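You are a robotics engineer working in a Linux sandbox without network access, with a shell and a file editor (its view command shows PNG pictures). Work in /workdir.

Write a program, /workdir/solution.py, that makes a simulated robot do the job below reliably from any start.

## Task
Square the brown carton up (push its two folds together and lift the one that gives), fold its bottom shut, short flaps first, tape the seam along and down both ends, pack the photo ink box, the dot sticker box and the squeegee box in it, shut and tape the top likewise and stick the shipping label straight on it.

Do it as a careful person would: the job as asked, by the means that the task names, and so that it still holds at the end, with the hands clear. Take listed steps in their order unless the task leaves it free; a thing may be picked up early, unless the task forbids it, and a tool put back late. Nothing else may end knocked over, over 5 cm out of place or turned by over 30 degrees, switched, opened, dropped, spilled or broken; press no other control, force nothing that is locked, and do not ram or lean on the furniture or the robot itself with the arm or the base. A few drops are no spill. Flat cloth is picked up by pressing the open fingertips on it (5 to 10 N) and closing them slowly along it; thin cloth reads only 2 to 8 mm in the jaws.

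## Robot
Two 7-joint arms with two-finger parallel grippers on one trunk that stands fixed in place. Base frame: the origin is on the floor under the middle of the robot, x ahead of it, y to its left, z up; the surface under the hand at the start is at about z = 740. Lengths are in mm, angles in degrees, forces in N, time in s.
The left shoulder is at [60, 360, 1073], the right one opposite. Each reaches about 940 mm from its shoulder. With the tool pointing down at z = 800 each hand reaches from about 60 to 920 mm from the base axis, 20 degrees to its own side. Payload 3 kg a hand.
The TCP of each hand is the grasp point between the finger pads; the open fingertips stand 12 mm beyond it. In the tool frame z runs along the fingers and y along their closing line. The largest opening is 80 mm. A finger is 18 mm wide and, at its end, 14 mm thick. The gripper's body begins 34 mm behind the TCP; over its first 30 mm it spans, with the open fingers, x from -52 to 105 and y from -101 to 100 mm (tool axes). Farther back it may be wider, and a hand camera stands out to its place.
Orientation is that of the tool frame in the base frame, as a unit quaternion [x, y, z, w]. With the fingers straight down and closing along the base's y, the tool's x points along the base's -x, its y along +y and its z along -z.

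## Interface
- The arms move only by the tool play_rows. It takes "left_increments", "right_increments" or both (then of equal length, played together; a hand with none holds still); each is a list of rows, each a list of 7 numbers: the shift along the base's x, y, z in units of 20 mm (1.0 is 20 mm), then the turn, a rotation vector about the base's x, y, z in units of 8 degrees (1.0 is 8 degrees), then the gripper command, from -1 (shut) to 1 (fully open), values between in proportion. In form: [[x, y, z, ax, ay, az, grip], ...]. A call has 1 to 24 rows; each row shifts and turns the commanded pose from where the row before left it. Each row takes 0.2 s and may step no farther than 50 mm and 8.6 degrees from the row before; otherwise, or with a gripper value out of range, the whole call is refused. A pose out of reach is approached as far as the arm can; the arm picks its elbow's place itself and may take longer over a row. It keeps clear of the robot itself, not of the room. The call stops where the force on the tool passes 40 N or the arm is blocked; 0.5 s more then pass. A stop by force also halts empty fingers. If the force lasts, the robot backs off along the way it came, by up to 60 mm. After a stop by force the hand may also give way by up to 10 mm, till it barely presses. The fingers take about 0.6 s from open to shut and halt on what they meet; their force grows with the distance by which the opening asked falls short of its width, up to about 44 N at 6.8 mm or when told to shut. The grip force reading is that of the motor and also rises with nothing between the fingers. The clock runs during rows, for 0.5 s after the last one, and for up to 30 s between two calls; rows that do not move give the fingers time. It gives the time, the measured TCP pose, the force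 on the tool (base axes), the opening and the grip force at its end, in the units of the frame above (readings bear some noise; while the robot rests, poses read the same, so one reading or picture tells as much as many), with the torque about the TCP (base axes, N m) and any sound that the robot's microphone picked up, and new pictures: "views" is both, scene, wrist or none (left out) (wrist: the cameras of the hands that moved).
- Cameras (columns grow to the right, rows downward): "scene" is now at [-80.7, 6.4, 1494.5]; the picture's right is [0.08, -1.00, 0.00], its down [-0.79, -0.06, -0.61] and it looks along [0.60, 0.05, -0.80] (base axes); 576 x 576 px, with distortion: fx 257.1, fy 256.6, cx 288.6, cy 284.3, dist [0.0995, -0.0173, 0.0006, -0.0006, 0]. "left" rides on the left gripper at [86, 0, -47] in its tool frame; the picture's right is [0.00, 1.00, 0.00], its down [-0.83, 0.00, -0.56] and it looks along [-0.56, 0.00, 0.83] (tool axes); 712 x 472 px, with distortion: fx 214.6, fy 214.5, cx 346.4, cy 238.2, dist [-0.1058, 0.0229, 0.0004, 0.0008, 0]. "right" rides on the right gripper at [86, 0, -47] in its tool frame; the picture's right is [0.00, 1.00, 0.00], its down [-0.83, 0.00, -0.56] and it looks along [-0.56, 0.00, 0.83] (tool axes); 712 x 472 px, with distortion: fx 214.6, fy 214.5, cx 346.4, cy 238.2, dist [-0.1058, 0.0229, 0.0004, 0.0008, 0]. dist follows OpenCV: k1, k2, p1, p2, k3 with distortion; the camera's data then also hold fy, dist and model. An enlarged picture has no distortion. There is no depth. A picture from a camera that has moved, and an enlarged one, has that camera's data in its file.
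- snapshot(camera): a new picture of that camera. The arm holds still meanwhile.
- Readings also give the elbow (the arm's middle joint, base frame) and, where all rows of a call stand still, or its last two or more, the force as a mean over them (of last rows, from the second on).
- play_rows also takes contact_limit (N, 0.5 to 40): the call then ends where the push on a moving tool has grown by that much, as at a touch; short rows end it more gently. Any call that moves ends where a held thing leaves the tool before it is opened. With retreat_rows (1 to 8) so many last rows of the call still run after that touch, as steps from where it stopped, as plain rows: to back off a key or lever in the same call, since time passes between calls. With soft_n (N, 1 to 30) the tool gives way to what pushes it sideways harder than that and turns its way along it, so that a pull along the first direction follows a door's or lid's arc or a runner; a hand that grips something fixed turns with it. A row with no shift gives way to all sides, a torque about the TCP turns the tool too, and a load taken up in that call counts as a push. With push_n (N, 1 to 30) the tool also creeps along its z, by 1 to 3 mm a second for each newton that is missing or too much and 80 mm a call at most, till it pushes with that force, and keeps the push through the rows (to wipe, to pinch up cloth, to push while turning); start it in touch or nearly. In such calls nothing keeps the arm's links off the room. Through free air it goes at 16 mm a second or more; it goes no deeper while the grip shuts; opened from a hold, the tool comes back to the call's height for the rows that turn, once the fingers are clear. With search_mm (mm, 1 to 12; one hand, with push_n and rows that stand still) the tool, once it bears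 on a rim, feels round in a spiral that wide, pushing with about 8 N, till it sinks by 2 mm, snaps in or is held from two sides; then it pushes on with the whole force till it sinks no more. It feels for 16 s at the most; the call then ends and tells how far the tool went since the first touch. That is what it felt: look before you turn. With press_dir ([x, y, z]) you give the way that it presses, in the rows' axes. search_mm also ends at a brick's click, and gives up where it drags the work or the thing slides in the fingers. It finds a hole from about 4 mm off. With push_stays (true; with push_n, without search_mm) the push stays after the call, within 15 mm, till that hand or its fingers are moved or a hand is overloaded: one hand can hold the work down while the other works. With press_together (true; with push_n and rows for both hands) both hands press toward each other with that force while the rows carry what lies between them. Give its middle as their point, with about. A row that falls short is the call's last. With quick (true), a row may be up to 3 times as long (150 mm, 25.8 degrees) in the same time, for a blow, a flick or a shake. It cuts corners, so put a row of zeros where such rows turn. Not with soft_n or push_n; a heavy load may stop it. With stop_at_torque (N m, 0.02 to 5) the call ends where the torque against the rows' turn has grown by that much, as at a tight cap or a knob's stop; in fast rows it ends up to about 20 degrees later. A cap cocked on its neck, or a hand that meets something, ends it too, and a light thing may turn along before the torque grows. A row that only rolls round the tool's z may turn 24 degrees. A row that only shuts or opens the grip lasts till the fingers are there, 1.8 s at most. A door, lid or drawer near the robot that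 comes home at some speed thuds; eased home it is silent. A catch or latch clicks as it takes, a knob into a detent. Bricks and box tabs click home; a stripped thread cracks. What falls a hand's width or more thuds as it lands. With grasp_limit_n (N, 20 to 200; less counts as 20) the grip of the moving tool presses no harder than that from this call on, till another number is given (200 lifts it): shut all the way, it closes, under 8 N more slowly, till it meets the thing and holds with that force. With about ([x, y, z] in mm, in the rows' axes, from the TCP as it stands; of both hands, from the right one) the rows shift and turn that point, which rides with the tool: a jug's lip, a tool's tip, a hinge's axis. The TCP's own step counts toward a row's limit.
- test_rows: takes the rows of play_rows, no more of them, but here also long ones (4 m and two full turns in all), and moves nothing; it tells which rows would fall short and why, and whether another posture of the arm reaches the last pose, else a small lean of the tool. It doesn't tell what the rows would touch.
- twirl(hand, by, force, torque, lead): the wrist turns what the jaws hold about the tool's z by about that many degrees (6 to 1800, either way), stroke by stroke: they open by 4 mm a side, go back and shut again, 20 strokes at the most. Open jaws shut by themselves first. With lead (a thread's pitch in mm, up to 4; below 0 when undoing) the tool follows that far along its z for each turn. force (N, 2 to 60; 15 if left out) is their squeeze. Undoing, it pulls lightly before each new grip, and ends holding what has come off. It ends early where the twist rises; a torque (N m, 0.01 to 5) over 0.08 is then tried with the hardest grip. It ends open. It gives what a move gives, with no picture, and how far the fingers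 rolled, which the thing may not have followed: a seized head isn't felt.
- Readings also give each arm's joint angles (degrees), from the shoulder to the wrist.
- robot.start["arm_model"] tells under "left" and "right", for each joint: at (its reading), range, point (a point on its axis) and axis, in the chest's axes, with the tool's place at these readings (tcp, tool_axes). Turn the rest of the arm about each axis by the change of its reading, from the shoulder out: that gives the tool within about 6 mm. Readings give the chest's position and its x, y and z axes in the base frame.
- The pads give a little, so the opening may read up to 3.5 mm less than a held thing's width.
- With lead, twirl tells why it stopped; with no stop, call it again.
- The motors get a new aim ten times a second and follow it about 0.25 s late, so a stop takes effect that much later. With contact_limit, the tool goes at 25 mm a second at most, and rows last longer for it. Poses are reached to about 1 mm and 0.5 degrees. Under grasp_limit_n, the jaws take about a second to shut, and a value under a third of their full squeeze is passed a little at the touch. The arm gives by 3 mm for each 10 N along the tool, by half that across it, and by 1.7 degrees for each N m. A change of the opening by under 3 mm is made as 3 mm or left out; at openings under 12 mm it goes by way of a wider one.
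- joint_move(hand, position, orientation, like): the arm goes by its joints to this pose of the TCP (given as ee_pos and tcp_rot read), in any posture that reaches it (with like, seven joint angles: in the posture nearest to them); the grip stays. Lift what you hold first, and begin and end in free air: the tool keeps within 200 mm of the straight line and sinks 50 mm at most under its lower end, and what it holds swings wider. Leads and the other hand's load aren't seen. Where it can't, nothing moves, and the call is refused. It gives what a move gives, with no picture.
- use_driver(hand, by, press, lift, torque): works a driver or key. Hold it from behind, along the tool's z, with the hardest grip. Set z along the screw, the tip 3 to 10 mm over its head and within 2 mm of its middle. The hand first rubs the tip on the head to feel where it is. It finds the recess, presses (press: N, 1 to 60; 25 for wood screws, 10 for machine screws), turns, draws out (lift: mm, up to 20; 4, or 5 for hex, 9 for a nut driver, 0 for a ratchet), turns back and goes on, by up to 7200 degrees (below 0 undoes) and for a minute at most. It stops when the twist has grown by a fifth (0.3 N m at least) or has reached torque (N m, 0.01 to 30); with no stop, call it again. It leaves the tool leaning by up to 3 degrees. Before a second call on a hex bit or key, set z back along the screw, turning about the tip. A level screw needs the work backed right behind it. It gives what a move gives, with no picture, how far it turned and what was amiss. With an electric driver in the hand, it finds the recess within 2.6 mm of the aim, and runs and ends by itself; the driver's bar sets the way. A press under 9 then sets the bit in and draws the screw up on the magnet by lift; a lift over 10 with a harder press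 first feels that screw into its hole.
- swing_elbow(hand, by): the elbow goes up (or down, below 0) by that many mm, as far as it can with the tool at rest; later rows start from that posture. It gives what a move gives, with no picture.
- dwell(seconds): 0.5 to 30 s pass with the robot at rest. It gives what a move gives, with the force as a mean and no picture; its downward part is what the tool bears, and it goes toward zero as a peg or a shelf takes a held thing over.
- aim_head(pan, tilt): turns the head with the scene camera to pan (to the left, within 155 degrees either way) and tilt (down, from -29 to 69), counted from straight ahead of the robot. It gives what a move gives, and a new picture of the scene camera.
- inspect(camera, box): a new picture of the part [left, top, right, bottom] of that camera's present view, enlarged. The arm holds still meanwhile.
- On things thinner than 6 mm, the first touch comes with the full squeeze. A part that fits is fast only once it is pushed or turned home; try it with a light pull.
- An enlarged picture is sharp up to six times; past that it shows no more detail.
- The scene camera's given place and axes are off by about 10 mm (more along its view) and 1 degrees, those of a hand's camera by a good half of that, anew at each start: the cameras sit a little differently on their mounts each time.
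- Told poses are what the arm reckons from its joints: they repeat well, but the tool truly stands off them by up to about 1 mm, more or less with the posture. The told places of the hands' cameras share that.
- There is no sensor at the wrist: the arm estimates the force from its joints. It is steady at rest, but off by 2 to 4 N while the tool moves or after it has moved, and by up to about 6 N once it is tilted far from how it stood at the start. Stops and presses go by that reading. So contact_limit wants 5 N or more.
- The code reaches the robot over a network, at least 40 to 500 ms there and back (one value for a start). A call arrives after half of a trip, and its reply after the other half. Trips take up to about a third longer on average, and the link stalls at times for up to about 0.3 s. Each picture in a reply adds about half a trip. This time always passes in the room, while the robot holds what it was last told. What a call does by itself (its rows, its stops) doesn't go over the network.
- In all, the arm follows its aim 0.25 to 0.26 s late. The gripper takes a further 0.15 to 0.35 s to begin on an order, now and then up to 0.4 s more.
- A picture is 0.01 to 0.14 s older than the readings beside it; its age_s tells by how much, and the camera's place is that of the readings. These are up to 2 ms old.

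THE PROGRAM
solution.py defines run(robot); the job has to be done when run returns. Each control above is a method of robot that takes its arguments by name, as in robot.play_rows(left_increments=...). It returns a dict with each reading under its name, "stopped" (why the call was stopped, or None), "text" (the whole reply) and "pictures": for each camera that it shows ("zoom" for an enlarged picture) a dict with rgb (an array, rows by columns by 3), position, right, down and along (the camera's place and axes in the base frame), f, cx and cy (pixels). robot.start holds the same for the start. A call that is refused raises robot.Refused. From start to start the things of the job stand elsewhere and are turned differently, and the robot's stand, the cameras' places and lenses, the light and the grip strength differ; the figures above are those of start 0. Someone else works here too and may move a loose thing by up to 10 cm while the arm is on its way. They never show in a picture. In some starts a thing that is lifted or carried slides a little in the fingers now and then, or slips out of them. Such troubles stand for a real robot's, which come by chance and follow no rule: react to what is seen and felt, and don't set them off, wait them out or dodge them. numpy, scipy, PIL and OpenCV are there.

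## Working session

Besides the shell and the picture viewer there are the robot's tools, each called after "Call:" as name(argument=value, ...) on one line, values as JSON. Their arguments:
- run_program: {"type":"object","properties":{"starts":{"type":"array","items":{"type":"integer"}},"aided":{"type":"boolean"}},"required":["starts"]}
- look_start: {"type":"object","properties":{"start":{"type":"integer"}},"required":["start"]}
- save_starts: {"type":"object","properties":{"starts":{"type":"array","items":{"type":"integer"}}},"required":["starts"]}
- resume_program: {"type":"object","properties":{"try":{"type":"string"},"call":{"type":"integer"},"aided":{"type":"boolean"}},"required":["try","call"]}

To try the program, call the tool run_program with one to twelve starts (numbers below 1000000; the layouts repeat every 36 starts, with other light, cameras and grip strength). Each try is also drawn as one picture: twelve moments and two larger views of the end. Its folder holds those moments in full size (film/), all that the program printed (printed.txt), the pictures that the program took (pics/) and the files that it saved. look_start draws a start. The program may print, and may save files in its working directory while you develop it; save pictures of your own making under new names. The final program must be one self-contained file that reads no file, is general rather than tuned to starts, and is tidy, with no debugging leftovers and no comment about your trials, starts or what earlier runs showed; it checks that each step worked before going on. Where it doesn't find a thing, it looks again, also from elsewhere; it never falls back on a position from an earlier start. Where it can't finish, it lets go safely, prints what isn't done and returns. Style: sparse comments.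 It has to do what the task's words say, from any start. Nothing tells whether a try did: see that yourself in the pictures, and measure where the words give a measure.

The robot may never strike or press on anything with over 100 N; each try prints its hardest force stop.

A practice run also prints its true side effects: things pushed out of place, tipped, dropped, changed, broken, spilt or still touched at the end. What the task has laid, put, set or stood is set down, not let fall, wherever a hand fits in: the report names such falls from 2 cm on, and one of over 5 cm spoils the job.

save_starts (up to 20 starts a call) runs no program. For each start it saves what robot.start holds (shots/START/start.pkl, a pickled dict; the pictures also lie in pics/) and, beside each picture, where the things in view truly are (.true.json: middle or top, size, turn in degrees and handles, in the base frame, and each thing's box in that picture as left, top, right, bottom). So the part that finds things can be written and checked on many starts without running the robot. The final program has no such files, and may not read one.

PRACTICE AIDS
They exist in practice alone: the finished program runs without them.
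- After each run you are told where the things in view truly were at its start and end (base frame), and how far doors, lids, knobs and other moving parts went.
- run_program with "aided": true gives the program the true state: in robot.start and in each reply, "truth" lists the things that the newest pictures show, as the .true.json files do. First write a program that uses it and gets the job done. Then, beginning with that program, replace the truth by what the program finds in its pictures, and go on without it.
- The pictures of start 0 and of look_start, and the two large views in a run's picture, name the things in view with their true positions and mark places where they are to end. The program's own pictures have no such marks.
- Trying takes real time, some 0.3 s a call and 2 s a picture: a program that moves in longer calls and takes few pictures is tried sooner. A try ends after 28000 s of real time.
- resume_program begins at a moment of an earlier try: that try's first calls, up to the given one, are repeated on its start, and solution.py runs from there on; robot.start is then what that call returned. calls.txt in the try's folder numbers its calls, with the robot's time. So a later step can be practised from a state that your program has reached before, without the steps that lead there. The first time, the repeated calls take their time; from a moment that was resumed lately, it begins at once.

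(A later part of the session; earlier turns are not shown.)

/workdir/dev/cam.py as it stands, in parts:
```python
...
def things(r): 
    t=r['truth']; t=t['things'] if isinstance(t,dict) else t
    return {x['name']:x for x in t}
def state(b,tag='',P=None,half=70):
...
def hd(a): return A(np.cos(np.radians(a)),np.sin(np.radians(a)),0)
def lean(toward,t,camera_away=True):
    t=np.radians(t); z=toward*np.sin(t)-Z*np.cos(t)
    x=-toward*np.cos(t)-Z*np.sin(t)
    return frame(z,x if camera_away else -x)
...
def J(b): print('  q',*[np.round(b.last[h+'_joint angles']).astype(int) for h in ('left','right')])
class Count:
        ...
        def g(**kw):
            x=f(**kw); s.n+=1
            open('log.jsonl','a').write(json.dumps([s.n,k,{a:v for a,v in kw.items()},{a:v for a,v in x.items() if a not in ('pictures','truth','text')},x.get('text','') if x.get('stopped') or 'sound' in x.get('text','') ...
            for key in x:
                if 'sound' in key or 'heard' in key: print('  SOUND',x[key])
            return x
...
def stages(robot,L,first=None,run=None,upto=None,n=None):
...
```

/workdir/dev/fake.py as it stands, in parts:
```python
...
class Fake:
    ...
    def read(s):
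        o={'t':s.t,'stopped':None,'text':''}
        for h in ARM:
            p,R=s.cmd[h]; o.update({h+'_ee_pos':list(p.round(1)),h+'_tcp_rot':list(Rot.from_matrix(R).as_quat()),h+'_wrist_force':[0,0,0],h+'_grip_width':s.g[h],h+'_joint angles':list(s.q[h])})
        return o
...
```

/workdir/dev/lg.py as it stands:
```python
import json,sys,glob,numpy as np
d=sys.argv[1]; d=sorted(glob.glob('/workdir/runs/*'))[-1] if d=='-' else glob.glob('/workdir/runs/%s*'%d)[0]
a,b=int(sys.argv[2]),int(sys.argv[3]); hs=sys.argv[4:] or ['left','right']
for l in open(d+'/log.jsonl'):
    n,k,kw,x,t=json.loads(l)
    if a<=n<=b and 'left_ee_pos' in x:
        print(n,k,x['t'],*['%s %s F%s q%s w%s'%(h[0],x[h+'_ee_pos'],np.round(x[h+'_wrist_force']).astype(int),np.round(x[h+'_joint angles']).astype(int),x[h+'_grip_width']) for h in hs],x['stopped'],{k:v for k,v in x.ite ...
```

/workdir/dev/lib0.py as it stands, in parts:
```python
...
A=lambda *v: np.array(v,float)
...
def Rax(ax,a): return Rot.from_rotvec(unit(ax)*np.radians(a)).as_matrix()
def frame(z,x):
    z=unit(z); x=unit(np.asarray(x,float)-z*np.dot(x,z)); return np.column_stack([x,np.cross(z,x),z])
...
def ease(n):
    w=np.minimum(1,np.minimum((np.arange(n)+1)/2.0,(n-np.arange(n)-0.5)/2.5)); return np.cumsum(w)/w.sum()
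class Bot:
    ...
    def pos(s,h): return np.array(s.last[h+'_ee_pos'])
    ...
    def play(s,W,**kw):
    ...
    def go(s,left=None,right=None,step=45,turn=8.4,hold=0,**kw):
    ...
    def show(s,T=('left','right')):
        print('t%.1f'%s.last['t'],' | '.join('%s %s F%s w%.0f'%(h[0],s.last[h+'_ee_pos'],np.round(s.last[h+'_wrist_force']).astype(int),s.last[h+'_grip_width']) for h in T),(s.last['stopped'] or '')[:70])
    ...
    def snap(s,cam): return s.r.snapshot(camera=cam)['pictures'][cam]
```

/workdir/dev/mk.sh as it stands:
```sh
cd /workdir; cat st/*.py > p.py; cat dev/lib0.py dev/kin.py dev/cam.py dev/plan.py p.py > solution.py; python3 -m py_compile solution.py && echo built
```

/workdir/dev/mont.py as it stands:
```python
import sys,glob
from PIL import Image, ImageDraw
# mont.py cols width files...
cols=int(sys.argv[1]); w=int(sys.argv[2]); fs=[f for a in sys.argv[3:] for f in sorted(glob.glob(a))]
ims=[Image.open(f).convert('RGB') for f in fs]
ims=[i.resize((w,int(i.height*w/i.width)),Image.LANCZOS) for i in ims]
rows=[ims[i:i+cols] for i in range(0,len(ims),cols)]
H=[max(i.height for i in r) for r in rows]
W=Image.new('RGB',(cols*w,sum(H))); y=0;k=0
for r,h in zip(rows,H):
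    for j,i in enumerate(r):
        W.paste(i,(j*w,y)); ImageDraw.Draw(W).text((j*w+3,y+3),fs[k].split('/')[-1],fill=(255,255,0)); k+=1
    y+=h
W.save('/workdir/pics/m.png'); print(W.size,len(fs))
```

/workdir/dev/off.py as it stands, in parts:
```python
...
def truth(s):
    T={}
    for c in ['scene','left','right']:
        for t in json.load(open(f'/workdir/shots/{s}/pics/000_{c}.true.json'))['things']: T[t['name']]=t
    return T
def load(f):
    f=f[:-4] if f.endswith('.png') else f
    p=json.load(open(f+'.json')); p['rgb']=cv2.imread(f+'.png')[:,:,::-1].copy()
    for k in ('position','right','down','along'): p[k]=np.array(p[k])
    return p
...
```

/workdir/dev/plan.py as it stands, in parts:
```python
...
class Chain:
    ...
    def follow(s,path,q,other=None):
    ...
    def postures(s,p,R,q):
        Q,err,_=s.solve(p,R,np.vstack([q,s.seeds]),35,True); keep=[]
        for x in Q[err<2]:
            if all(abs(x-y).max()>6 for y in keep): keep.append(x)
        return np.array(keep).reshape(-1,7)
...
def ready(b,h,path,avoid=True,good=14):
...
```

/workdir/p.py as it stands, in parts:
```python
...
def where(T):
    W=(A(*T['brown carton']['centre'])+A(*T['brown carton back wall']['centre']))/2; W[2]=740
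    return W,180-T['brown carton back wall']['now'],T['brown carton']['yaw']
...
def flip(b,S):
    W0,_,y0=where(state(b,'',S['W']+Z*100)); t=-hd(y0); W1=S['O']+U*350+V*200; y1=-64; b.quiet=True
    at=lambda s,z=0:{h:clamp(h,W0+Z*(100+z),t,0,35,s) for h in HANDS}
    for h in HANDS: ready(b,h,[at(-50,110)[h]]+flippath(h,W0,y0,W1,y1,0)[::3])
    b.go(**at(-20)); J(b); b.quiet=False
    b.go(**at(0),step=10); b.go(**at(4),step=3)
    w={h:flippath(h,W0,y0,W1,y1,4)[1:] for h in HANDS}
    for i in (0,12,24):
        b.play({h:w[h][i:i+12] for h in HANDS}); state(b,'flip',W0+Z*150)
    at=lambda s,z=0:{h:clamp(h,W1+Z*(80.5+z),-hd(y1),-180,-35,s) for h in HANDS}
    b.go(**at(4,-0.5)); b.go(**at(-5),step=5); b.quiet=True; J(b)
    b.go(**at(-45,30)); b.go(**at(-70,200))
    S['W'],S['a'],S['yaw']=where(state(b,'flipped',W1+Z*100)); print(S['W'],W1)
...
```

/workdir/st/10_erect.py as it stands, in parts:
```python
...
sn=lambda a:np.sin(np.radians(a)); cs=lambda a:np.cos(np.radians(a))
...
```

Call:
resume_program(try="039_start1", call=98, aided=true)

```text
start 1: the program ran to its end; ended at 236 s after 26 calls; force stops 0; side effects: order dots is still touched; picture: runs/041_start1/film.png
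truly, at the start (base frame, mm): brown carton middle [562.0, -244.0, 742.0], turned -45.0 degrees; photo ink box middle [346.0, -192.0, 761.0], turned -134.0 degrees; brown carton inside top [531.0, -275.0, 818.0], turned -45.0 degrees; dot sticker box middle [436.0, -50.0, 759.0], turned -100.0 degrees; squeegee box middle [716.0, -85.0, 752.0], turned 94.0 degrees; shipping label middle [548.0, 11.0, 815.0], turned -45.0 degrees; label feeder middle [566.0, 29.0, 777.0], turned -45.0 degrees; brown carton back bottom flap middle [605.0, -413.0, 751.0], turned to 0.0 degrees (shut 90.0, open 0.0); brown carton front bottom flap middle [499.0, -307.0, 742.0], turned to 0.0 degrees (shut 90.0, open 0.0); brown carton left bottom flap middle [481.0, -283.0, 748.0], turned to 0.0 degrees (shut 90.0, open 0.0); brown carton left top flap middle [601.0, -163.0, 748.0], turned to 0.0 degrees (shut 90.0, open 0.0); brown carton back wall middle [668.0, -350.0, 751.0], turned to 178.0 degrees (shut 90.0, open 0.0); brown carton front top flap middle [625.0, -181.0, 742.0], turned to 0.0 degrees (shut 90.0, open 0.0); light switch rocker middle [872.0, 165.0, 1193.0], turned to 7.0 degrees (shut -7.0, open 7.0); brown carton left wall middle [541.0, -223.0, 748.0], turned to 2.0 degrees (shut 90.0, open 0.0); carton leaflet middle [915.0, -40.0, 873.0], turned -45.0 degrees
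truly, at the end (base frame, mm): brown carton middle [589.0, -268.0, 742.0], turned -62.0 degrees; photo ink box middle [346.0, -192.0, 761.0], turned -134.0 degrees; brown carton inside top [550.0, -289.0, 818.0], turned -62.0 degrees; dot sticker box middle [578.0, -251.0, 951.0], turned -65.0 degrees; squeegee box middle [716.0, -85.0, 752.0], turned 94.0 degrees; shipping label middle [548.0, 11.0, 815.0], turned -45.0 degrees; brown carton back wall middle [592.0, -273.0, 895.0], turned to 92.0 degrees (shut 90.0, open 0.0); brown carton back bottom flap middle [547.0, -296.0, 857.0], turned to 90.1 degrees (shut 90.0, open 0.0); brown carton back top flap middle [670.0, -231.0, 895.0], turned to 0.6 degrees (shut 90.0, open 0.0); brown carton left bottom flap middle [517.0, -231.0, 817.0], turned to 89.9 degrees (shut 90.0, open 0.0); brown carton left wall middle [541.0, -176.0, 819.0], turned to 88.0 degrees (shut 90.0, open 0.0); brown carton right bottom flap middle [581.0, -353.0, 820.0], turned to 89.9 degrees (shut 90.0, open 0.0); brown carton left top flap middle [616.0, -136.0, 819.0], turned to -0.9 degrees (shut 90.0, open 0.0); brown carton front bottom flap middle [545.0, -292.0, 780.0], turned to 90.2 degrees (shut 90.0, open 0.0); brown carton right wall middle [640.0, -365.0, 819.0], turned to 88.0 degrees (shut 90.0, open 0.0); brown carton right top flap middle [715.0, -326.0, 818.0], turned to 0.3 degrees (shut 90.0, open 0.0)
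truly, parts that move: brown carton back bottom flap turns from 90 (shut) to 0 (open) degrees: 0 at the start, 0 to 90.3 on the way, 90.1 at the end; brown carton front bottom flap turns from 90 (shut) to 0 (open) degrees: 0 at the start, 0 to 90.3 on the way, 90.2 at the end; brown carton left bottom flap turns from 90 (shut) to 0 (open) degrees: 0 at the start, 0 to 90 on the way, 89.9 at the end; brown carton left top flap turns from 90 (shut) to 0 (open) degrees: 0 at the start, -1 to 0 on the way, -0.9 at the end; brown carton back wall turns from 90 (shut) to 0 (open) degrees: 178 at the start, 91.9 to 178 on the way, 92 at the end; brown carton front top flap turns from 90 (shut) to 0 (open) degrees: 0 at the start, -1.5 to 0.7 on the way, 0.7 at the end; light switch rocker turns from -7 (shut) to 7 (open) degrees: 7 at the start, 7 to 7 on the way, 7 at the end; brown carton left wall turns from 90 (shut) to 0 (open) degrees: 2 at the start, 2 to 88.1 on the way, 88 at the end
 [491.0, -319.0, 866.0] -54.0 90 kbf90 ktf1 kw92 fbf90 lbf90 ltf-1 lw88 rbf90
  ready left direct 5 False
   jm 29 of 30 [  75.   21.  -17.  115.  123.    0. -115.]
t194.3 l [452.0, -135.0, 951.8] F[-1  2 -1] w0 
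  q [  74.   21.  -15.  115.  123.    0. -116.]
  ready right direct 1 False
   jm 26 of 30 [-37.  48.  31.  75.  15. 103.  45.]
t199.2 r [656.0, -415.9, 957.2] F[0 3 0] w60 
  q [-37.  48.  30.  75.  15. 103.  44.]
  q [  81   39  -26  106  140   10 -124] [-35  53  27  83  14  90  40]
t203.9 l [481.6, -176.2, 842.5] F[-1  1 -3] w0 | r [626.7, -375.6, 847.0] F[-3  2  0] w80 
t205.1 l [482.7, -177.0, 842.6] F[-6  5 -2] w0 | r [625.9, -375.7, 847.9] F[ 1 -4  0] w80 
t208.3 l [522.9, -159.4, 935.3] F[-1  8 -1] w0 | r [606.7, -389.3, 934.3] F[-1 -4 -2] w80 
flip [517.0, -296.0, 926.0] -66.0 58 kbf90 ktf1 kw92 fbf90 ftf-1 lbf90 ltf-1 lw88 rbf90 rw88
t212.0 l [548.2, -153.8, 925.5] F[-5 12  1] w0 | r [623.5, -389.7, 923.3] F[ 2 -7 -2] w80 
flip [564.0, -287.0, 888.0] -66.0 23 kbf90 ktf1 kw92 fbf90 ftf-1 lbf90 ltf-1 lw88 rbf90 rw88
t215.6 l [540.8, -159.6, 825.5] F[-7 14  1] w0 | r [648.7, -383.7, 828.8] F[  5 -10  -4] w80 
flip [599.0, -277.0, 790.0] -65.0 13 kbf90 ktf1 kw92 fbf90 ftf-1 lbf90 ltf-1 lw88 rtf0 rw88
t217.0 l [541.3, -159.7, 823.1] F[-6 14  2] w0 | r [649.2, -383.5, 826.6] F[ 4 -9 -4] w80 
t218.4 l [537.0, -155.4, 823.1] F[-1  2  0] w0 | r [650.0, -384.6, 826.6] F[-1  2 -1] w80 
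  q [  60   42  -11  100  118   16 -123] [ -58   71   58   88  -11   80 -118]
flipped [589.0, -268.0, 742.0] -62.0 0 kbf90 ktf1 kw92 fbf90 lbf90 ltf-1 lw88 rw88
[ 590.5 -270.5  740. ] [ 593.90872965 -270.06601718  740.        ]
== flip call 117 real 121
{'name': 'brown carton inside', 'top': [550.0, -289.0, 818.0], 'size': [198.0, 138.0], 'yaw': -62.0}
t230.5 l [435.7, -50.7, 765.1] F[ 0  3 -2] w58 | r [678.6, -443.2, 1026.7] F[-2  2 -1] w80 
  REACH left  row 7 (row 7: the arm is stretched; short by 15.0 mm and 2.0 degrees)
ABORT reach ["b.go(left=(p+Z*220,)); b.go(left=(S['W']+Z*215,lean(hd(S['yaw']+90),0)))"]
  q [ 55  71 -24  23  22  88  71] [ -57   62   66   70   -4  102 -112]
abort [589.0, -268.0, 742.0] -62.0 0 kbf90 ktf1 kw92 fbf90 lbf90 ltf-1 lw88 rw88
```

```bash
cd /workdir; python3 dev/mont.py 3 500 "runs/041_start1/pics/*zoom.png"
```

```text
(1500, 1000) 6
```

View /workdir/pics/m.png

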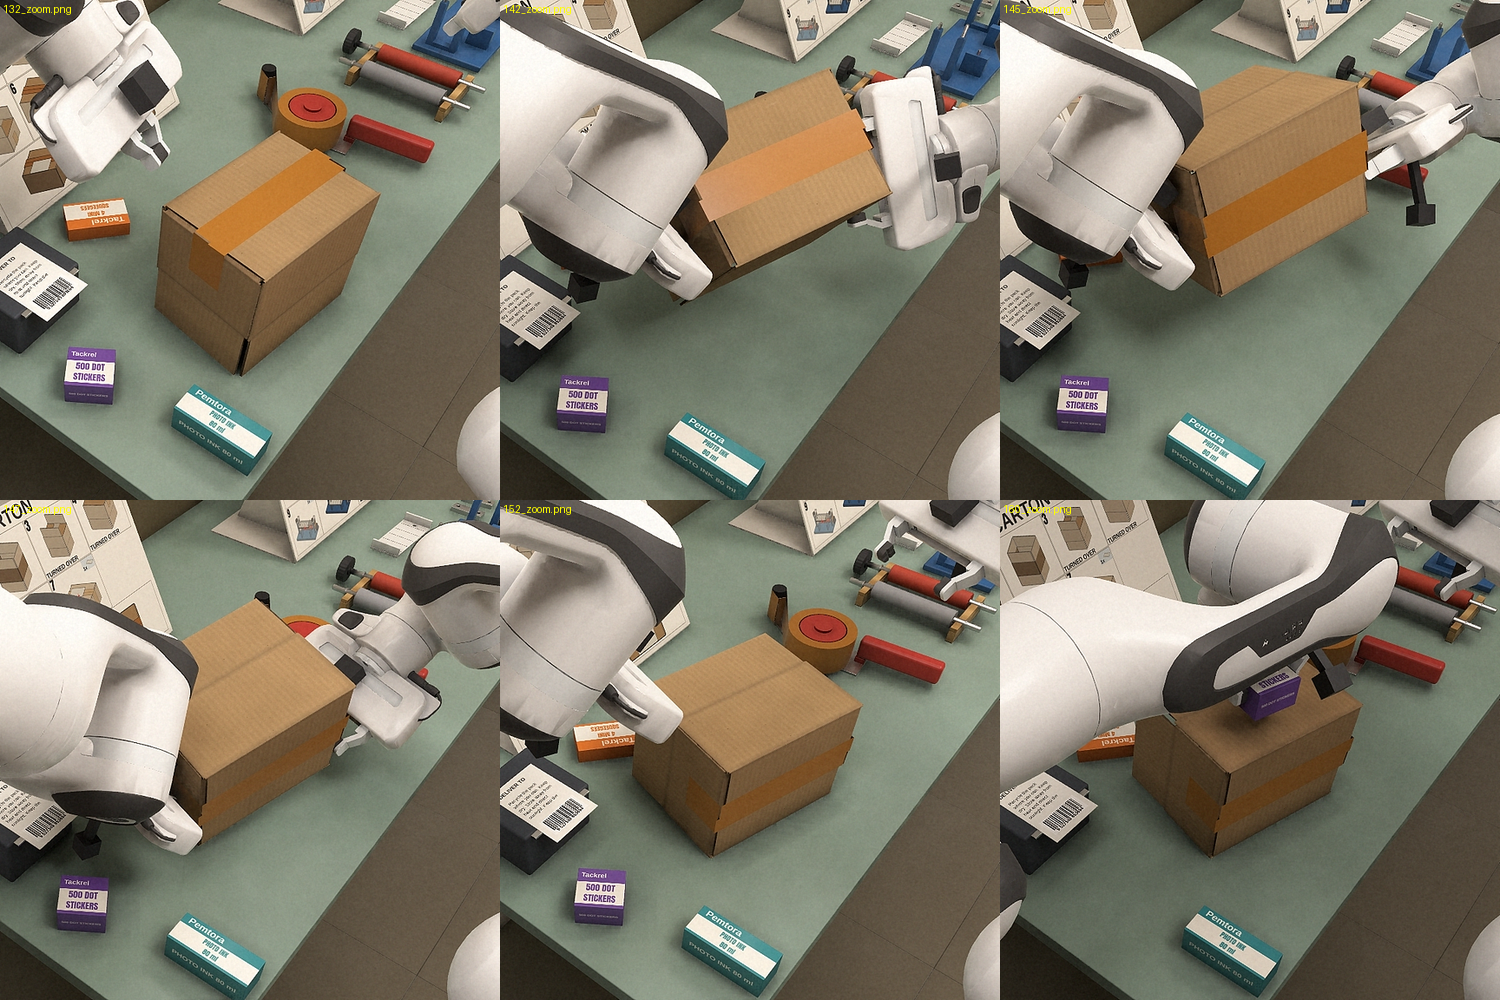

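```bash
cd /workdir; cat > /tmp/f.py <<'E'
def clamp(h,M,t,phi,tau,squeeze,cam=1):
    d=-t if h=='left' else t; up=Rax(t,phi)@Z
    R=frame(d*cs(tau)-up*sn(tau),cam*up)
    return M-d*(108.5-squeeze+9*abs(sn(tau)))-12*R[:,2],R,80
def flippath(h,W0,y0,W1,y1,way,cam,T0,T1,ym,dz,dM):
    out=[]; Wm=(W0+W1)/2+dM
    for k in np.linspace(0,1,7): out.append(clamp(h,W0+(Wm-W0)*k+Z*(100+dz*k**.6),-hd(y0+(ym-y0)*k),0,T0-10*k,0,cam))
    for m in np.linspace(0,1,28)[1:]: out.append(clamp(h,Wm+Z*(100+dz),-hd(ym),way*180*m,(T0-10)-(T0+T1-20)*m,0,cam))
    for k in np.linspace(1,0,7)[1:]: out.append(clamp(h,W1+(Wm-W1)*k+Z*(82+(dz+18)*k**.6),-hd(y1+(ym-y1)*k),way*180,-T1+10*k,0,cam))
    return out
E
cat > /tmp/a.py <<'E'
exec(open('/workdir/dev/fake.py').read()); exec(open('/workdir/st/10_erect.py').read()); exec(open('/tmp/f.py').read())
CH={h:Chain(ARM[h],1 if h=='left' else -1) for h in ARM}
q0={'left':A(11.9, 10.3, 7.0, 108.4, -1.4, 61.3, 19.5),'right':A(4.5, 0.9, 3.7, 131.7, -0.1, 47.4, 8.4)}
CO=[A(205,-23,740),A(205,-164,740),A(276,-94,740),A(276,48,740),A(240,83,740)]
for ym,dz,dM in ((-90,110,A(0,0,0)),(-105,110,A(0,0,0)),(-100,110,A(-70,0,0)),(-100,200,A(-70,30,0))):
  for cam,way in ((-1,1),(1,-1),(1,1),(-1,-1)):
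    o=[]
    for h in ARM:
      r=[]
      for O in CO:
        path=[p[:2] for p in flippath(h,O+U*340+V*165,-58,O+U*350+V*200,-66,way,cam,47,42,ym,dz,dM)]
        Q=CH[h].postures(*path[0],q0[h]); r.append(int(CH[h].follow(path,Q)[1].max()) if len(Q) else -99)
      o.append(r)
    print(ym,dz,dM,cam,way,o)
E
time python3 /tmp/a.py; python3 - <<'E'
import json
for l in open('/workdir/runs/041_start1/log.jsonl'):
    n,k,kw,x,t=json.loads(l)
    if 104<=n<=113 and 'left_torque' in x: print(n,x['left_wrist_force'],x['left_torque'],x['right_wrist_force'],x['right_torque'])
E
```

```text
-90 110 [0. 0. 0.] -1 1 [[30, 30, 30, 30, 30], [30, 30, 30, 30, 30]]
-90 110 [0. 0. 0.] 1 -1 [[30, 30, 30, 30, 30], [30, 30, 30, 30, 30]]
-90 110 [0. 0. 0.] 1 1 [[-7, -8, -11, -14, -14], [-97, -88, -99, -106, -106]]
-90 110 [0. 0. 0.] -1 -1 [[-21, -10, -12, -17, -15], [-48, -57, -59, -51, -45]]
-105 110 [0. 0. 0.] -1 1 [[30, 30, 30, 30, 30], [28, 30, 30, 30, 30]]
-105 110 [0. 0. 0.] 1 -1 [[30, 30, 30, 30, 30], [26, 30, 30, 30, 30]]
-105 110 [0. 0. 0.] 1 1 [[-23, -18, -28, -32, -31], [-102, -94, -103, -108, -107]]
-105 110 [0. 0. 0.] -1 -1 [[-23, -20, -27, -29, -28], [-49, -58, -60, -52, -47]]
-100 110 [-70.   0.   0.] -1 1 [[30, 30, 30, 30, 30], [20, 29, 30, 30, 28]]
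-100 110 [-70.   0.   0.] 1 -1 [[30, 30, 30, 30, 30], [18, 27, 30, 30, 27]]
-100 110 [-70.   0.   0.] 1 1 [[-11, -8, -14, -20, -20], [-97, -85, -96, -104, -103]]
-100 110 [-70.   0.   0.] -1 -1 [[-19, -14, -16, -21, -21], [-48, -57, -59, -52, -47]]
-100 200 [-70.  30.   0.] -1 1 [[30, 30, 30, 30, 30], [18, 26, 30, 30, 28]]
-100 200 [-70.  30.   0.] 1 -1 [[30, 30, 30, 30, 30], [17, 23, 30, 30, 27]]
-100 200 [-70.  30.   0.] 1 1 [[-7, -4, -10, -17, -17], [-110, -95, -107, -116, -117]]
-100 200 [-70.  30.   0.] -1 -1 [[-11, -10, -14, -18, -17], [-49, -57, -60, -52, -48]]
104 [-1.1, 1.5, 0.6] [-0.26, 0.06, 0.14] [-1.5, 1.5, -0.3] [0.1, 0.03, -0.02]
105 [-0.7, 0.6, -2.7] [-0.23, -0.12, 0.22] [-2.8, 2.0, -0.1] [0.06, -0.12, 0.01]
106 [-6.3, 5.4, -2.5] [-0.2, -0.2, 0.31] [1.4, -3.9, 0.1] [0.1, -0.03, -0.03]
107 [-1.0, 8.0, -1.2] [-0.37, 0.03, 0.1] [-1.3, -3.5, -1.5] [-0.12, -0.21, -0.17]
109 [-5.4, 11.9, 0.8] [-0.34, -0.13, 0.27] [2.3, -7.4, -2.4] [-0.4, -0.18, -0.3]
111 [-7.2, 13.7, 1.0] [-0.72, -0.33, 0.02] [4.7, -10.4, -3.9] [0.11, -0.06, -0.24]
113 [-6.2, 13.5, 1.5] [-0.74, -0.31, -0.05] [4.1, -8.9, -3.7] [0.06, -0.04, -0.12]
real	0m39.021s
user	0m38.789s
sys	0m0.104s
```

```bash
cd /workdir; cat dev/tc.json | head -c 300; echo; cat > /tmp/b.py <<'E'
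exec(open('/workdir/dev/off.py').read())
tc=json.load(open('/workdir/dev/tc.json'))
for s in range(36):
    T=truth(s); g=T.get('red tape gun'); O=None
    if g: O=A(*g['handles'][0][:2],0)-A(622,-399,0)
    o='%2d O%s'%(s,None if O is None else O[:2].astype(int))
    for n in ('photo ink box','dot sticker box','squeegee box','shipping label','carton leaflet'):
        t=T.get(n)
        if not t: o+=' | '+'-'*22; continue
        p=A(*t['centre'][:2],0)
        o+=' | %3d %3d %4d'%(((p-O)@U,(p-O)@V,t['yaw']+45) if O is not None else (0,0,t['yaw']+45))
        if n[0]!='c': o+=' L%3d R%3d'%(np.hypot(p[0]-60,p[1]-360),np.hypot(p[0]-60,p[1]+360))
    print(o)
E
python3 /tmp/b.py
```

```text
{"0": [195.10050506338834, -28.65685424949238, 740.0], "1": [217.72792206135784, -161.5929291125633, 740.0], "2": [216.31370849898474, -163.0071426749364, 740.0], "3": [248.84062043356596, 87.30865786510141, 740.0], "4": [270.05382386916233, -52.698484809834994, 740.0], "5": [233.2842712474619, -89.
 0 ONone |   0   0  -15 L482 R425 |   0   0  197 L538 R577 |   0   0   -8 L651 R728 |   0   0    0 L530 R707 |   0   0    0
 1 ONone |   0   0  -89 L621 R331 |   0   0  -55 L556 R487 |   0   0  139 L792 R711 |   0   0    0 L599 R613 |   0   0    0
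 2 ONone |   0   0  -33 L591 R352 |   0   0  -69 L580 R455 |   0   0  -27 L786 R696 |   0   0   19 L617 R604 |   0   0   -1
 3 ONone |   0   0 -121 L499 R669 |   0   0 -102 L428 R738 |   0   0 -128 L853 R883 |   0   0   15 L536 R832 | ----------------------
 4 ONone |   0   0    7 L503 R439 |   0   0   70 L537 R612 |   0   0  171 L783 R798 |   0   0    0 L576 R707 |   0   0    0
 5 ONone |   0   0  100 L504 R429 |   0   0   25 L499 R580 |   0   0   -2 L781 R762 |   0   0    9 L563 R694 |   0   0    4
 6 ONone |   0   0  138 L506 R528 |   0   0  217 L545 R690 |   0   0  -60 L875 R890 |   0   0  -15 L609 R815 | ----------------------
 7 O[205 -23] | 101 124  -99 L477 R466 |  86 236  -66 L464 R579 | 373 411  -49 L785 R788 | 124 353    2 L531 R694 | 357 594   -1
 8 ONone |   0   0 -127 L571 R380 |   0   0   66 L501 R488 |   0   0  211 L765 R716 |   0   0    7 L561 R634 | ----------------------
 9 ONone |   0   0  -30 L590 R546 |   0   0  138 L626 R659 |   0   0   95 L773 R845 |   0   0    4 L634 R755 | ----------------------
10 ONone |   0   0   42 L487 R497 |   0   0 -103 L507 R624 |   0   0  -99 L689 R783 |   0   0    6 L581 R811 |   0   0    0
11 ONone |   0   0  146 L618 R367 |   0   0  131 L597 R481 |   0   0  158 L952 R790 |   0   0   -9 L596 R611 |   0   0    3
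12 ONone |   0   0  113 L616 R461 |   0   0  -24 L575 R572 |   0   0    2 L811 R793 |   0   0   -8 L626 R691 |   0   0   -2
13 ONone |   0   0   20 L521 R410 |   0   0  130 L539 R564 |   0   0  -87 L712 R709 |   0   0   13 L563 R671 | ----------------------
14 O[276 -23] | 115 147  -45 L540 R538 | 144 275  -14 L589 R669 | 426 427  -16 L904 R886 |  88 396   -5 L582 R787 | ----------------------
15 O[205 -23] | 113 113  193 L489 R454 |  91 238  -54 L469 R580 | 386 410   49 L797 R792 | 118 418    0 L552 R759 | ----------------------
16 ONone |   0   0   98 L414 R468 |   0   0  151 L498 R515 |   0   0   67 L778 R765 |   0   0  -20 L501 R655 |   0   0    2
17 ONone |   0   0  139 L487 R461 |   0   0  176 L534 R600 |   0   0   45 L811 R772 |   0   0    0 L532 R694 |   0   0    0
18 ONone |   0   0  167 L482 R501 |   0   0  -79 L492 R619 |   0   0  -70 L835 R821 |   0   0    5 L567 R800 | ----------------------
19 ONone |   0   0   78 L504 R598 |   0   0  155 L451 R482 |   0   0  168 L755 R806 |   0   0   -1 L537 R706 |   0   0   -1
20 ONone |   0   0  176 L637 R441 |   0   0  185 L652 R598 |   0   0 -121 L878 R817 |   0   0    6 L642 R691 | ----------------------
21 ONone |   0   0    9 L566 R439 |   0   0  -48 L555 R537 |   0   0    8 L782 R795 |   0   0   -8 L592 R653 | ----------------------
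22 ONone |   0   0  181 L564 R422 |   0   0  -10 L549 R507 |   0   0   14 L707 R710 |   0   0   -4 L547 R615 |   0   0    4
23 ONone |   0   0  -19 L582 R461 |   0   0  -37 L638 R578 |   0   0  -44 L908 R836 |   0   0  -33 L646 R714 |   0   0    0
24 ONone |   0   0   76 L536 R499 |   0   0  114 L612 R635 |   0   0  157 L845 R815 |   0   0    2 L707 R795 | ----------------------
25 ONone |   0   0 -130 L584 R463 |   0   0  -96 L570 R561 |   0   0  167 L829 R788 |   0   0  -12 L601 R717 | ----------------------
26 ONone |   0   0   -8 L608 R389 |   0   0  -67 L562 R508 |   0   0  -57 L794 R725 |   0   0   30 L645 R675 | ----------------------
27 ONone |   0   0  163 L537 R502 |   0   0  -26 L546 R610 |   0   0  129 L764 R781 |   0   0   -4 L580 R740 | ----------------------
28 ONone |   0   0   -8 L585 R437 |   0   0   73 L597 R603 |   0   0   72 L798 R790 |   0   0   17 L645 R714 | ----------------------
29 ONone |   0   0  -48 L555 R460 |   0   0  -84 L588 R570 |   0   0  129 L714 R781 |   0   0    2 L550 R666 | ----------------------
30 ONone |   0   0   -4 L624 R433 |   0   0  105 L523 R575 |   0   0  168 L837 R763 |   0   0    0 L610 R662 |   0   0    0
31 ONone |   0   0  -71 L571 R442 |   0   0   48 L622 R622 |   0   0   64 L919 R843 |   0   0   -7 L620 R722 | ----------------------
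32 ONone |   0   0  -12 L588 R458 |   0   0  -23 L631 R575 |   0   0 -100 L883 R792 |   0   0    7 L657 R687 |   0   0    2
33 ONone |   0   0  -87 L543 R405 |   0   0  175 L634 R507 |   0   0    5 L884 R773 |   0   0    0 L610 R662 | ----------------------
34 ONone |   0   0 -103 L553 R482 |   0   0  172 L595 R604 |   0   0  129 L878 R803 |   0   0    3 L674 R725 | ----------------------
35 O[205  48] |  92  85  -45 L417 R485 | 116 266  130 L464 R661 | 259 381   -9 L639 R775 |  84 395    0 L493 R793 | ----------------------
```

```bash
cd /workdir; cat > st/50_flip.py <<'E'
HANDS=('left','right')
def clamp(h,M,yaw,phi,tau,squeeze):
    t=-hd(yaw); d=-t if h=='left' else t; up=Rax(t,phi)@Z
    R=frame(d*cs(tau)-up*sn(tau),up)
    return M-d*(108.5-squeeze+9*abs(sn(tau)))-12*R[:,2],R,80
def flippath(h,W0,y0,W1,y1,squeeze):
    Wm=(W0+W1)/2; out=[]
    for k in ease(9): out.append(clamp(h,W0+(Wm-W0)*k*k+Z*(100+110*k),y0+(-90-y0)*k,0,47-10*k,squeeze))
    for k in ease(27): out.append(clamp(h,Wm+Z*210,-90,-180*k,37-69*k,squeeze))
    for k in 1-ease(10): out.append(clamp(h,W1+(Wm-W1)*k*k+Z*(84+126*k),y1+(-90-y1)*k,-180,10*k-42,squeeze))
    return out
def flip(b,S):
    W0,a,y0=where(state(b,'',S['W']+Z*100)); y0+=(a-90)/2; W1=S['O']+U*350+V*200; y1=-66; b.quiet=True
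    at=lambda s,z=0:{h:clamp(h,W0+Z*(100+z),y0,0,47,s) for h in HANDS}
    for h in HANDS: ready(b,h,[at(-50,110)[h],at(0)[h]]+flippath(h,W0,y0,W1,y1,0)[::3])
    b.go(**at(-20)); J(b); b.quiet=False
    b.go(**at(0),step=10); b.go(**at(6),step=3)
    w={h:flippath(h,W0,y0,W1,y1,6) for h in HANDS}
    for i,j in ((0,9),(9,22),(22,36),(36,46)):
        b.play({h:w[h][i:j] for h in HANDS}); state(b,'flip',W0+Z*150)
    at=lambda s,z=0:{h:clamp(h,W1+Z*(80.5+z),y1,-180,-42,s) for h in HANDS}
    b.go(**at(6,-0.5),step=3); b.go(**at(-5),step=5); b.quiet=True; J(b)
    b.go(**at(-45,30)); b.go(**at(-70,200))
    S['W'],S['a'],S['yaw']=where(state(b,'flipped',W1+Z*100)); print(S['W'],W1)
E
cat > st/99_run.py <<'E'
def drop(b,S):
    T=things(b.r.snapshot(camera='scene')); print(T.get('brown carton inside'))
    p=A(346,-192,765); R=lean(hd(46),0); b.quiet=True; R1=lean(hd(S['yaw']+90),0)
    b.go(left=(b.pos('left')+A(-50,200,100),))
    ready(b,'right',[(p+Z*280,R,80),(p,R),(p+Z*250,R),(S['W']+Z*215,R1)]); b.go(right=(p,R,80),step=30); b.go(right=(p,R,0),hold=2); b.show()
    b.go(right=(p+Z*230,)); b.go(right=(S['W']+Z*215,R1))
    b.go(right=(None,None,80),hold=2); b.snap('right'); state(b,'',S['W']+Z*100)
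def run(robot):
    stages(robot,[park,flip,drop],first='park',run='039_start1')
E
sh dev/mk.sh
```

```text
built
```

Call:
resume_program(try="039_start1", call=98, aided=true)

```text
start 1: the program ran to its end; ended at 221 s after 16 calls; force stops 1, the hardest at 40 N; side effects: order right is still touched; order left is still touched; picture: runs/042_start1/film.png
truly, at the start (base frame, mm): brown carton middle [562.0, -244.0, 742.0], turned -45.0 degrees; photo ink box middle [346.0, -192.0, 761.0], turned -134.0 degrees; brown carton inside top [531.0, -275.0, 818.0], turned -45.0 degrees; dot sticker box middle [436.0, -50.0, 759.0], turned -100.0 degrees; squeegee box middle [716.0, -85.0, 752.0], turned 94.0 degrees; shipping label middle [548.0, 11.0, 815.0], turned -45.0 degrees; label feeder middle [566.0, 29.0, 777.0], turned -45.0 degrees; brown carton back bottom flap middle [605.0, -413.0, 751.0], turned to 0.0 degrees (shut 90.0, open 0.0); brown carton front bottom flap middle [499.0, -307.0, 742.0], turned to 0.0 degrees (shut 90.0, open 0.0); brown carton left bottom flap middle [481.0, -283.0, 748.0], turned to 0.0 degrees (shut 90.0, open 0.0); brown carton left top flap middle [601.0, -163.0, 748.0], turned to 0.0 degrees (shut 90.0, open 0.0); brown carton back wall middle [668.0, -350.0, 751.0], turned to 178.0 degrees (shut 90.0, open 0.0); brown carton front top flap middle [625.0, -181.0, 742.0], turned to 0.0 degrees (shut 90.0, open 0.0); light switch rocker middle [872.0, 165.0, 1193.0], turned to 7.0 degrees (shut -7.0, open 7.0); brown carton left wall middle [541.0, -223.0, 748.0], turned to 2.0 degrees (shut 90.0, open 0.0); carton leaflet middle [915.0, -40.0, 873.0], turned -45.0 degrees
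truly, at the end (base frame, mm): brown carton middle [666.0, -240.0, 792.0], turned -69.0 degrees; photo ink box middle [346.0, -192.0, 761.0], turned -134.0 degrees; dot sticker box middle [436.0, -50.0, 759.0], turned -100.0 degrees; squeegee box middle [716.0, -85.0, 752.0], turned 94.0 degrees; shipping label middle [548.0, 11.0, 815.0], turned -45.0 degrees; brown carton left wall middle [556.0, -170.0, 792.0], turned to 88.1 degrees (shut 90.0, open 0.0); brown carton right top flap middle [634.0, -369.0, 877.0], turned to -0.0 degrees (shut 90.0, open 0.0); brown carton right wall middle [634.0, -369.0, 792.0], turned to 88.1 degrees (shut 90.0, open 0.0); brown carton left top flap middle [556.0, -170.0, 877.0], turned to -0.9 degrees (shut 90.0, open 0.0); brown carton left bottom flap middle [571.0, -205.0, 746.0], turned to 89.9 degrees (shut 90.0, open 0.0); brown carton right bottom flap middle [619.0, -334.0, 746.0], turned to 89.9 degrees (shut 90.0, open 0.0); brown carton back wall middle [524.0, -300.0, 792.0], turned to 91.9 degrees (shut 90.0, open 0.0); brown carton back top flap middle [525.0, -300.0, 881.0], turned to 1.2 degrees (shut 90.0, open 0.0); brown carton front top flap middle [666.0, -240.0, 881.0], turned to -0.1 degrees (shut 90.0, open 0.0); brown carton front bottom flap middle [630.0, -253.0, 742.0], turned to 90.2 degrees (shut 90.0, open 0.0); brown carton back bottom flap middle [560.0, -286.0, 742.0], turned to 90.1 degrees (shut 90.0, open 0.0)
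truly, parts that move: brown carton back bottom flap turns from 90 (shut) to 0 (open) degrees: 0 at the start, 0 to 90.2 on the way, 90.1 at the end; brown carton front bottom flap turns from 90 (shut) to 0 (open) degrees: 0 at the start, 0 to 90.2 on the way, 90.2 at the end; brown carton left bottom flap turns from 90 (shut) to 0 (open) degrees: 0 at the start, 0 to 89.9 on the way, 89.9 at the end; brown carton left top flap turns from 90 (shut) to 0 (open) degrees: 0 at the start, -0.9 to 0 on the way, -0.9 at the end; brown carton back wall turns from 90 (shut) to 0 (open) degrees: 178 at the start, 91.9 to 178 on the way, 91.9 at the end; brown carton front top flap turns from 90 (shut) to 0 (open) degrees: 0 at the start, -0.1 to 0 on the way, -0.1 at the end; light switch rocker turns from -7 (shut) to 7 (open) degrees: 7 at the start, 7 to 7 on the way, 7 at the end; brown carton left wall turns from 90 (shut) to 0 (open) degrees: 2 at the start, 2 to 88.2 on the way, 88.1 at the end
 [491.0, -319.0, 866.0] -54.0 90 kbf90 ktf1 kw92 fbf90 lbf90 ltf-1 lw88 rbf90
  ready left direct -15 True
   jm 27 of 30 [ 44.  21.  16. 111. 127.  -9.  52.]
t195.2 l [454.4, -133.6, 958.5] F[-1  2  0] w0 
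  q [ 43.  21.  16. 111. 128.  -9.  50.]
  ready right direct 9 False
   jm 29 of 30 [-48.  44.  45.  86.   2.  90.  50.]
t200.6 r [653.2, -417.2, 959.4] F[-2  1  1] w60 
  q [-48.  44.  44.  86.   3.  90.  50.]
  q [ 64  36  -8 103 141   3  44] [-45  49  40  94   1  76  47]
t205.3 l [483.2, -174.4, 848.6] F[-2  0 -1] w80 | r [625.3, -376.8, 848.6] F[-2  2  0] w80 
t206.7 l [484.1, -175.9, 848.4] F[-9 11 -1] w80 | r [625.0, -377.7, 849.3] F[ 6 -8 -1] w80 
t209.3 l [576.1, -150.0, 956.5] F[-3 13  0] w80 | r [575.4, -396.7, 957.8] F[  1 -10   0] w80 
flip [499.0, -273.0, 977.0] -89.0 90 kbf90 kw92 fbf90 ftf-0 lbf90 ltf-1 lw88 rbf90 rtf-0 rw88
t213.2 l [575.6, -151.9, 948.9] F[-2 12  0] w80 | r [574.3, -394.2, 949.2] F[-3 -7 -2] w80 
flip [544.0, -273.0, 873.0] -90.0 2 kbf90 kw92 fbf90 ftf-0 lbf90 ltf-1 lw88 rbf90 rtf-0 rw88
t217.2 l [576.7, -149.2, 956.0] F[-3 14 -2] w80 | r [575.8, -395.7, 956.0] F[  1 -10  -1] w80 
flip [653.0, -273.0, 918.0] -92.0 90 kbf90 ktf1 kw92 fbf90 ftf-0 lbf90 ltf-1 lw88 rbf90 rtf-0 rw88
t220.6 l [547.1, -155.8, 833.2] F[-3  2  0] w80 | r [643.1, -383.0, 834.1] F[-2  1 -1] w80 stopped in row 10 (left hand): the force on the tool passed its limit 
ABORT stop ["b.play({h:w[h][i:j] for h in HANDS}); state(b,'flip',W0+Z*150)"]
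  q [  51   41   -1   99  114   14 -126] [ -62   67   60   96  -15   72 -113]
abort [666.0, -240.0, 792.0] -69.0 90 kbf90 ktf1 kw92 fbf90 ftf-0 lbf90 ltf-1 lw88 rbf90 rtf-0 rw88
```

```bash
cd /workdir; python3 dev/mont.py 3 500 "runs/042_start1/pics/*zoom.png"; python3 dev/lg.py 042 111 114; tail -3 runs/042_start1/log.jsonl | python3 -c "
import sys,json
for l in sys.stdin:
    x=json.loads(l); print(x[4][:1500])"
```

```text
(1500, 1000) 5
111 play_rows 217.2 l [576.7, -149.2, 956.0] F[-3 14 -2] q[  43   30   -5  103   89   43 -120] w79.9 r [575.8, -395.7, 956.0] F[  1 -10  -1] q[ -92   58   78  125    0   56 -103] w79.9 None {}
113 play_rows 220.6 l [547.1, -155.8, 833.2] F[-3  2  0] q[  51   41   -1   99  114   14 -126] w79.9 r [643.1, -383.0, 834.1] F[-2  1 -1] q[ -62   67   60   96  -15   72 -113] w79.9 stopped in row 10 (left hand): the force on the tool passed its limit at 40 N (the readings are from after the stop); the commanded pose is now the measured one {'stops so far': '1, the hardest at 40 N', 'stopped in row 10 (left hand)': 'the force on the tool passed its limit at 40 N (the readings are from after the stop); the commanded pose is now the measured one'}

t: 220.6
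left_ee_pos: [547.1, -155.8, 833.2]
left_tcp_rot: [0.508, 0.766, -0.211, 0.331]
left_wrist_force: [-3.3, 1.6, -0.3]
left_torque: [-0.28, -0.28, 0.28]
left_grip_width: 79.9
left_grip_force: 0.0
left_joint angles: [50.7, 41.2, -1.3, 99.2, 113.9, 13.6, -126.4]
left_elbow: [232.9, 151.9, 1257.0]
right_ee_pos: [643.1, -383.0, 834.1]
right_tcp_rot: [0.762, -0.504, -0.34, -0.222]
right_wrist_force: [-1.9, 1.1, -1.0]
right_torque: [0.0, -0.08, -0.06]
right_grip_width: 79.9
right_grip_force: 0.0
right_joint angles: [-61.7, 66.6, 60.3, 96.4, -15.2, 71.5, -113.3]
right_elbow: [268.1, -596.0, 1160.9]
left joints allow a turn about the tool's z of: [90.0, -320.0]
right joints allow a turn about the tool's z of: [260.0, -110.0]
chest position: [-0.0, -0.2, 1072.9]
chest axes: [[1.0, 0.0, 0.0], [0.0, 1.0, 0.0001], [0.0, -0.0001, 1.0]]
head pan, tilt: [-5.3, 50.6]
stops so far: 1, the hardest at 40 N
stopped in row 10 (left hand): the force on the tool passed its limit at 40 N (the readings are from after the stop); the commanded pose is now the measured one
```

View /workdir/pics/m.png

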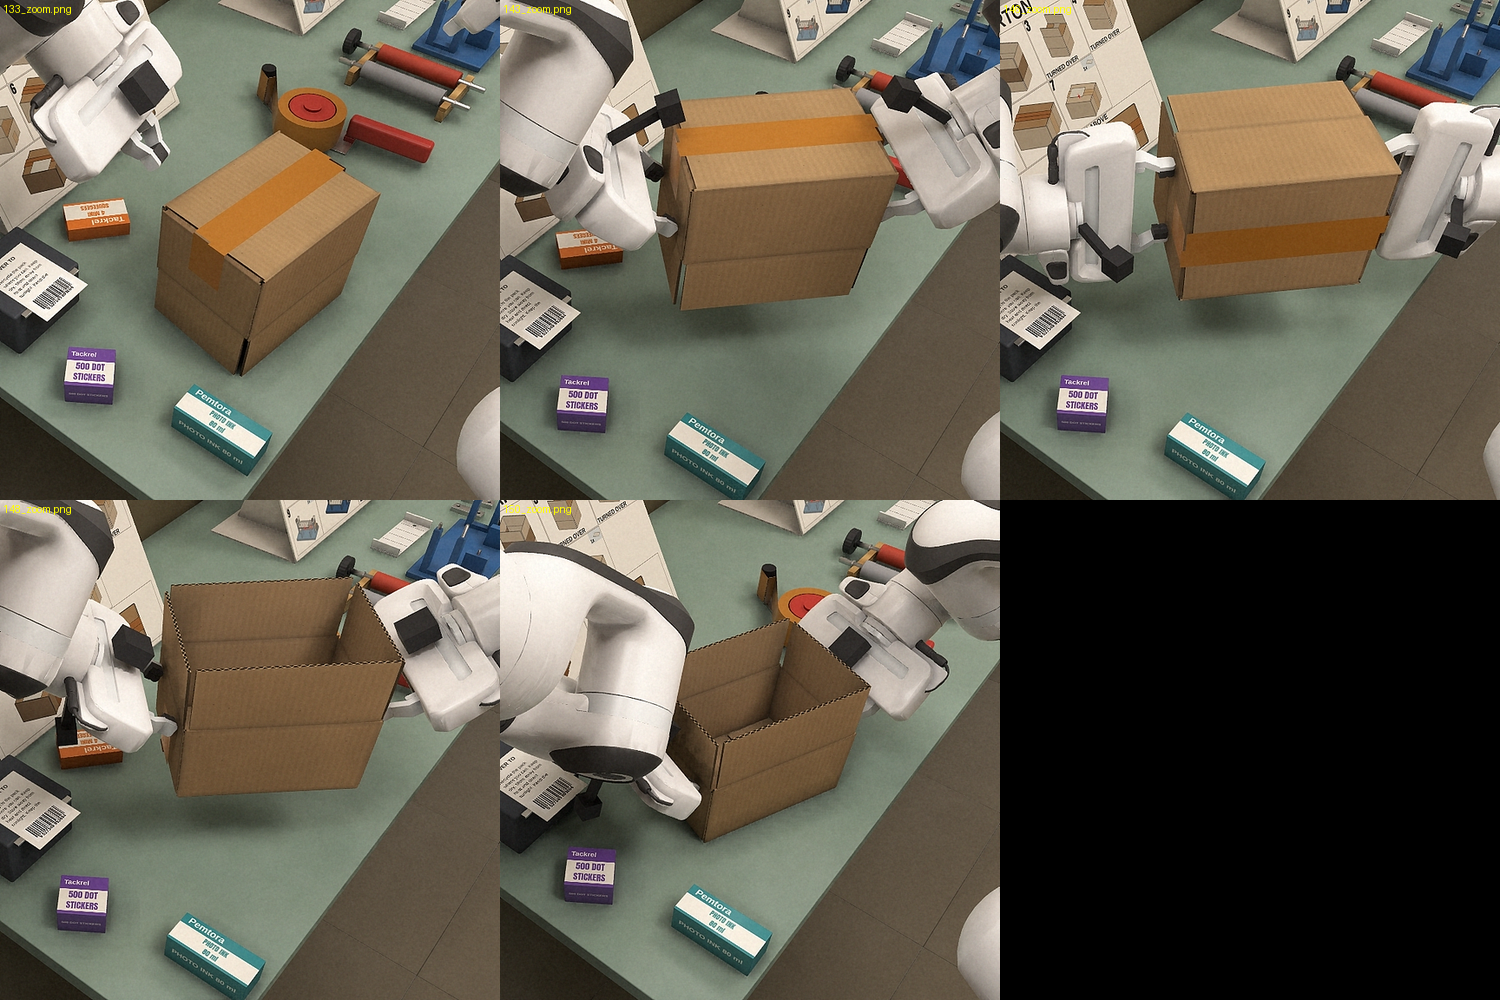

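```bash
cd /workdir; python3 - <<'E'
s=open('st/50_flip.py').read()
s=s.replace("R=frame(d*cs(tau)-up*sn(tau),up)","R=frame(d*cs(tau)-up*sn(tau),-up)")
s=s.replace("0,47-10*k,squeeze","0,46-10*k,squeeze").replace("-90,-180*k,37-69*k","-90,180*k,36-66*k").replace("Z*(84+126*k),y1+(-90-y1)*k,-180,10*k-42","Z*(94+116*k),y1+(-90-y1)*k,180,6*k-36")
s=s.replace("y0,0,47,s","y0,0,46,s").replace("W1+Z*(80.5+z),y1,-180,-42,s","W1+Z*(85+z),y1,180,-36,s").replace("b.go(**at(6,-0.5),step=3)","b.go(**at(4),step=3)").replace("b.go(**at(-45,30)); b.go(**at(-70,200))","b.go(**at(-50,30)); b.go(**at(-70,200))")
s=s.replace("""    for i,j in ((0,9),(9,22),(22,36),(36,46)):
        b.play({h:w[h][i:j] for h in HANDS}); state(b,'flip',W0+Z*150)""","""    b.play(w); state(b,'flip',W0+Z*150)""")
open('st/50_flip.py','w').write(s)
E
cat > /tmp/a.py <<'E'
exec(open('/workdir/dev/fake.py').read()); exec(open('/workdir/st/10_erect.py').read()); exec(open('/workdir/st/50_flip.py').read())
CH={h:Chain(ARM[h],1 if h=='left' else -1) for h in ARM}
q0={'left':A(11.9, 10.3, 7.0, 108.4, -1.4, 61.3, 19.5),'right':A(4.5, 0.9, 3.7, 131.7, -0.1, 47.4, 8.4)}
CO=[A(205,-23,740),A(205,-164,740),A(276,-94,740),A(276,48,740),A(240,83,740),A(240,-129,740)]
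for y1 in (-60,-66,-72):
    o=[]
    for h in ARM:
      r=[]
      for O in CO:
        path=[p[:2] for p in flippath(h,O+U*340+V*165,-58,O+U*350+V*200,y1,0)]
        Q=CH[h].postures(*path[0],q0[h]); r.append(int(CH[h].follow(path,Q)[1].max()) if len(Q) else -99)
      o.append(r)
    print(y1,o)
E
python3 /tmp/a.py; sh dev/mk.sh
```

```text
-60 [[26, 22, 30, 30, 30, 28], [30, 30, 30, 30, 30, 30]]
-66 [[30, 30, 30, 30, 30, 30], [30, 30, 30, 30, 30, 30]]
-72 [[30, 30, 30, 30, 30, 30], [30, 30, 30, 30, 30, 30]]
built
```

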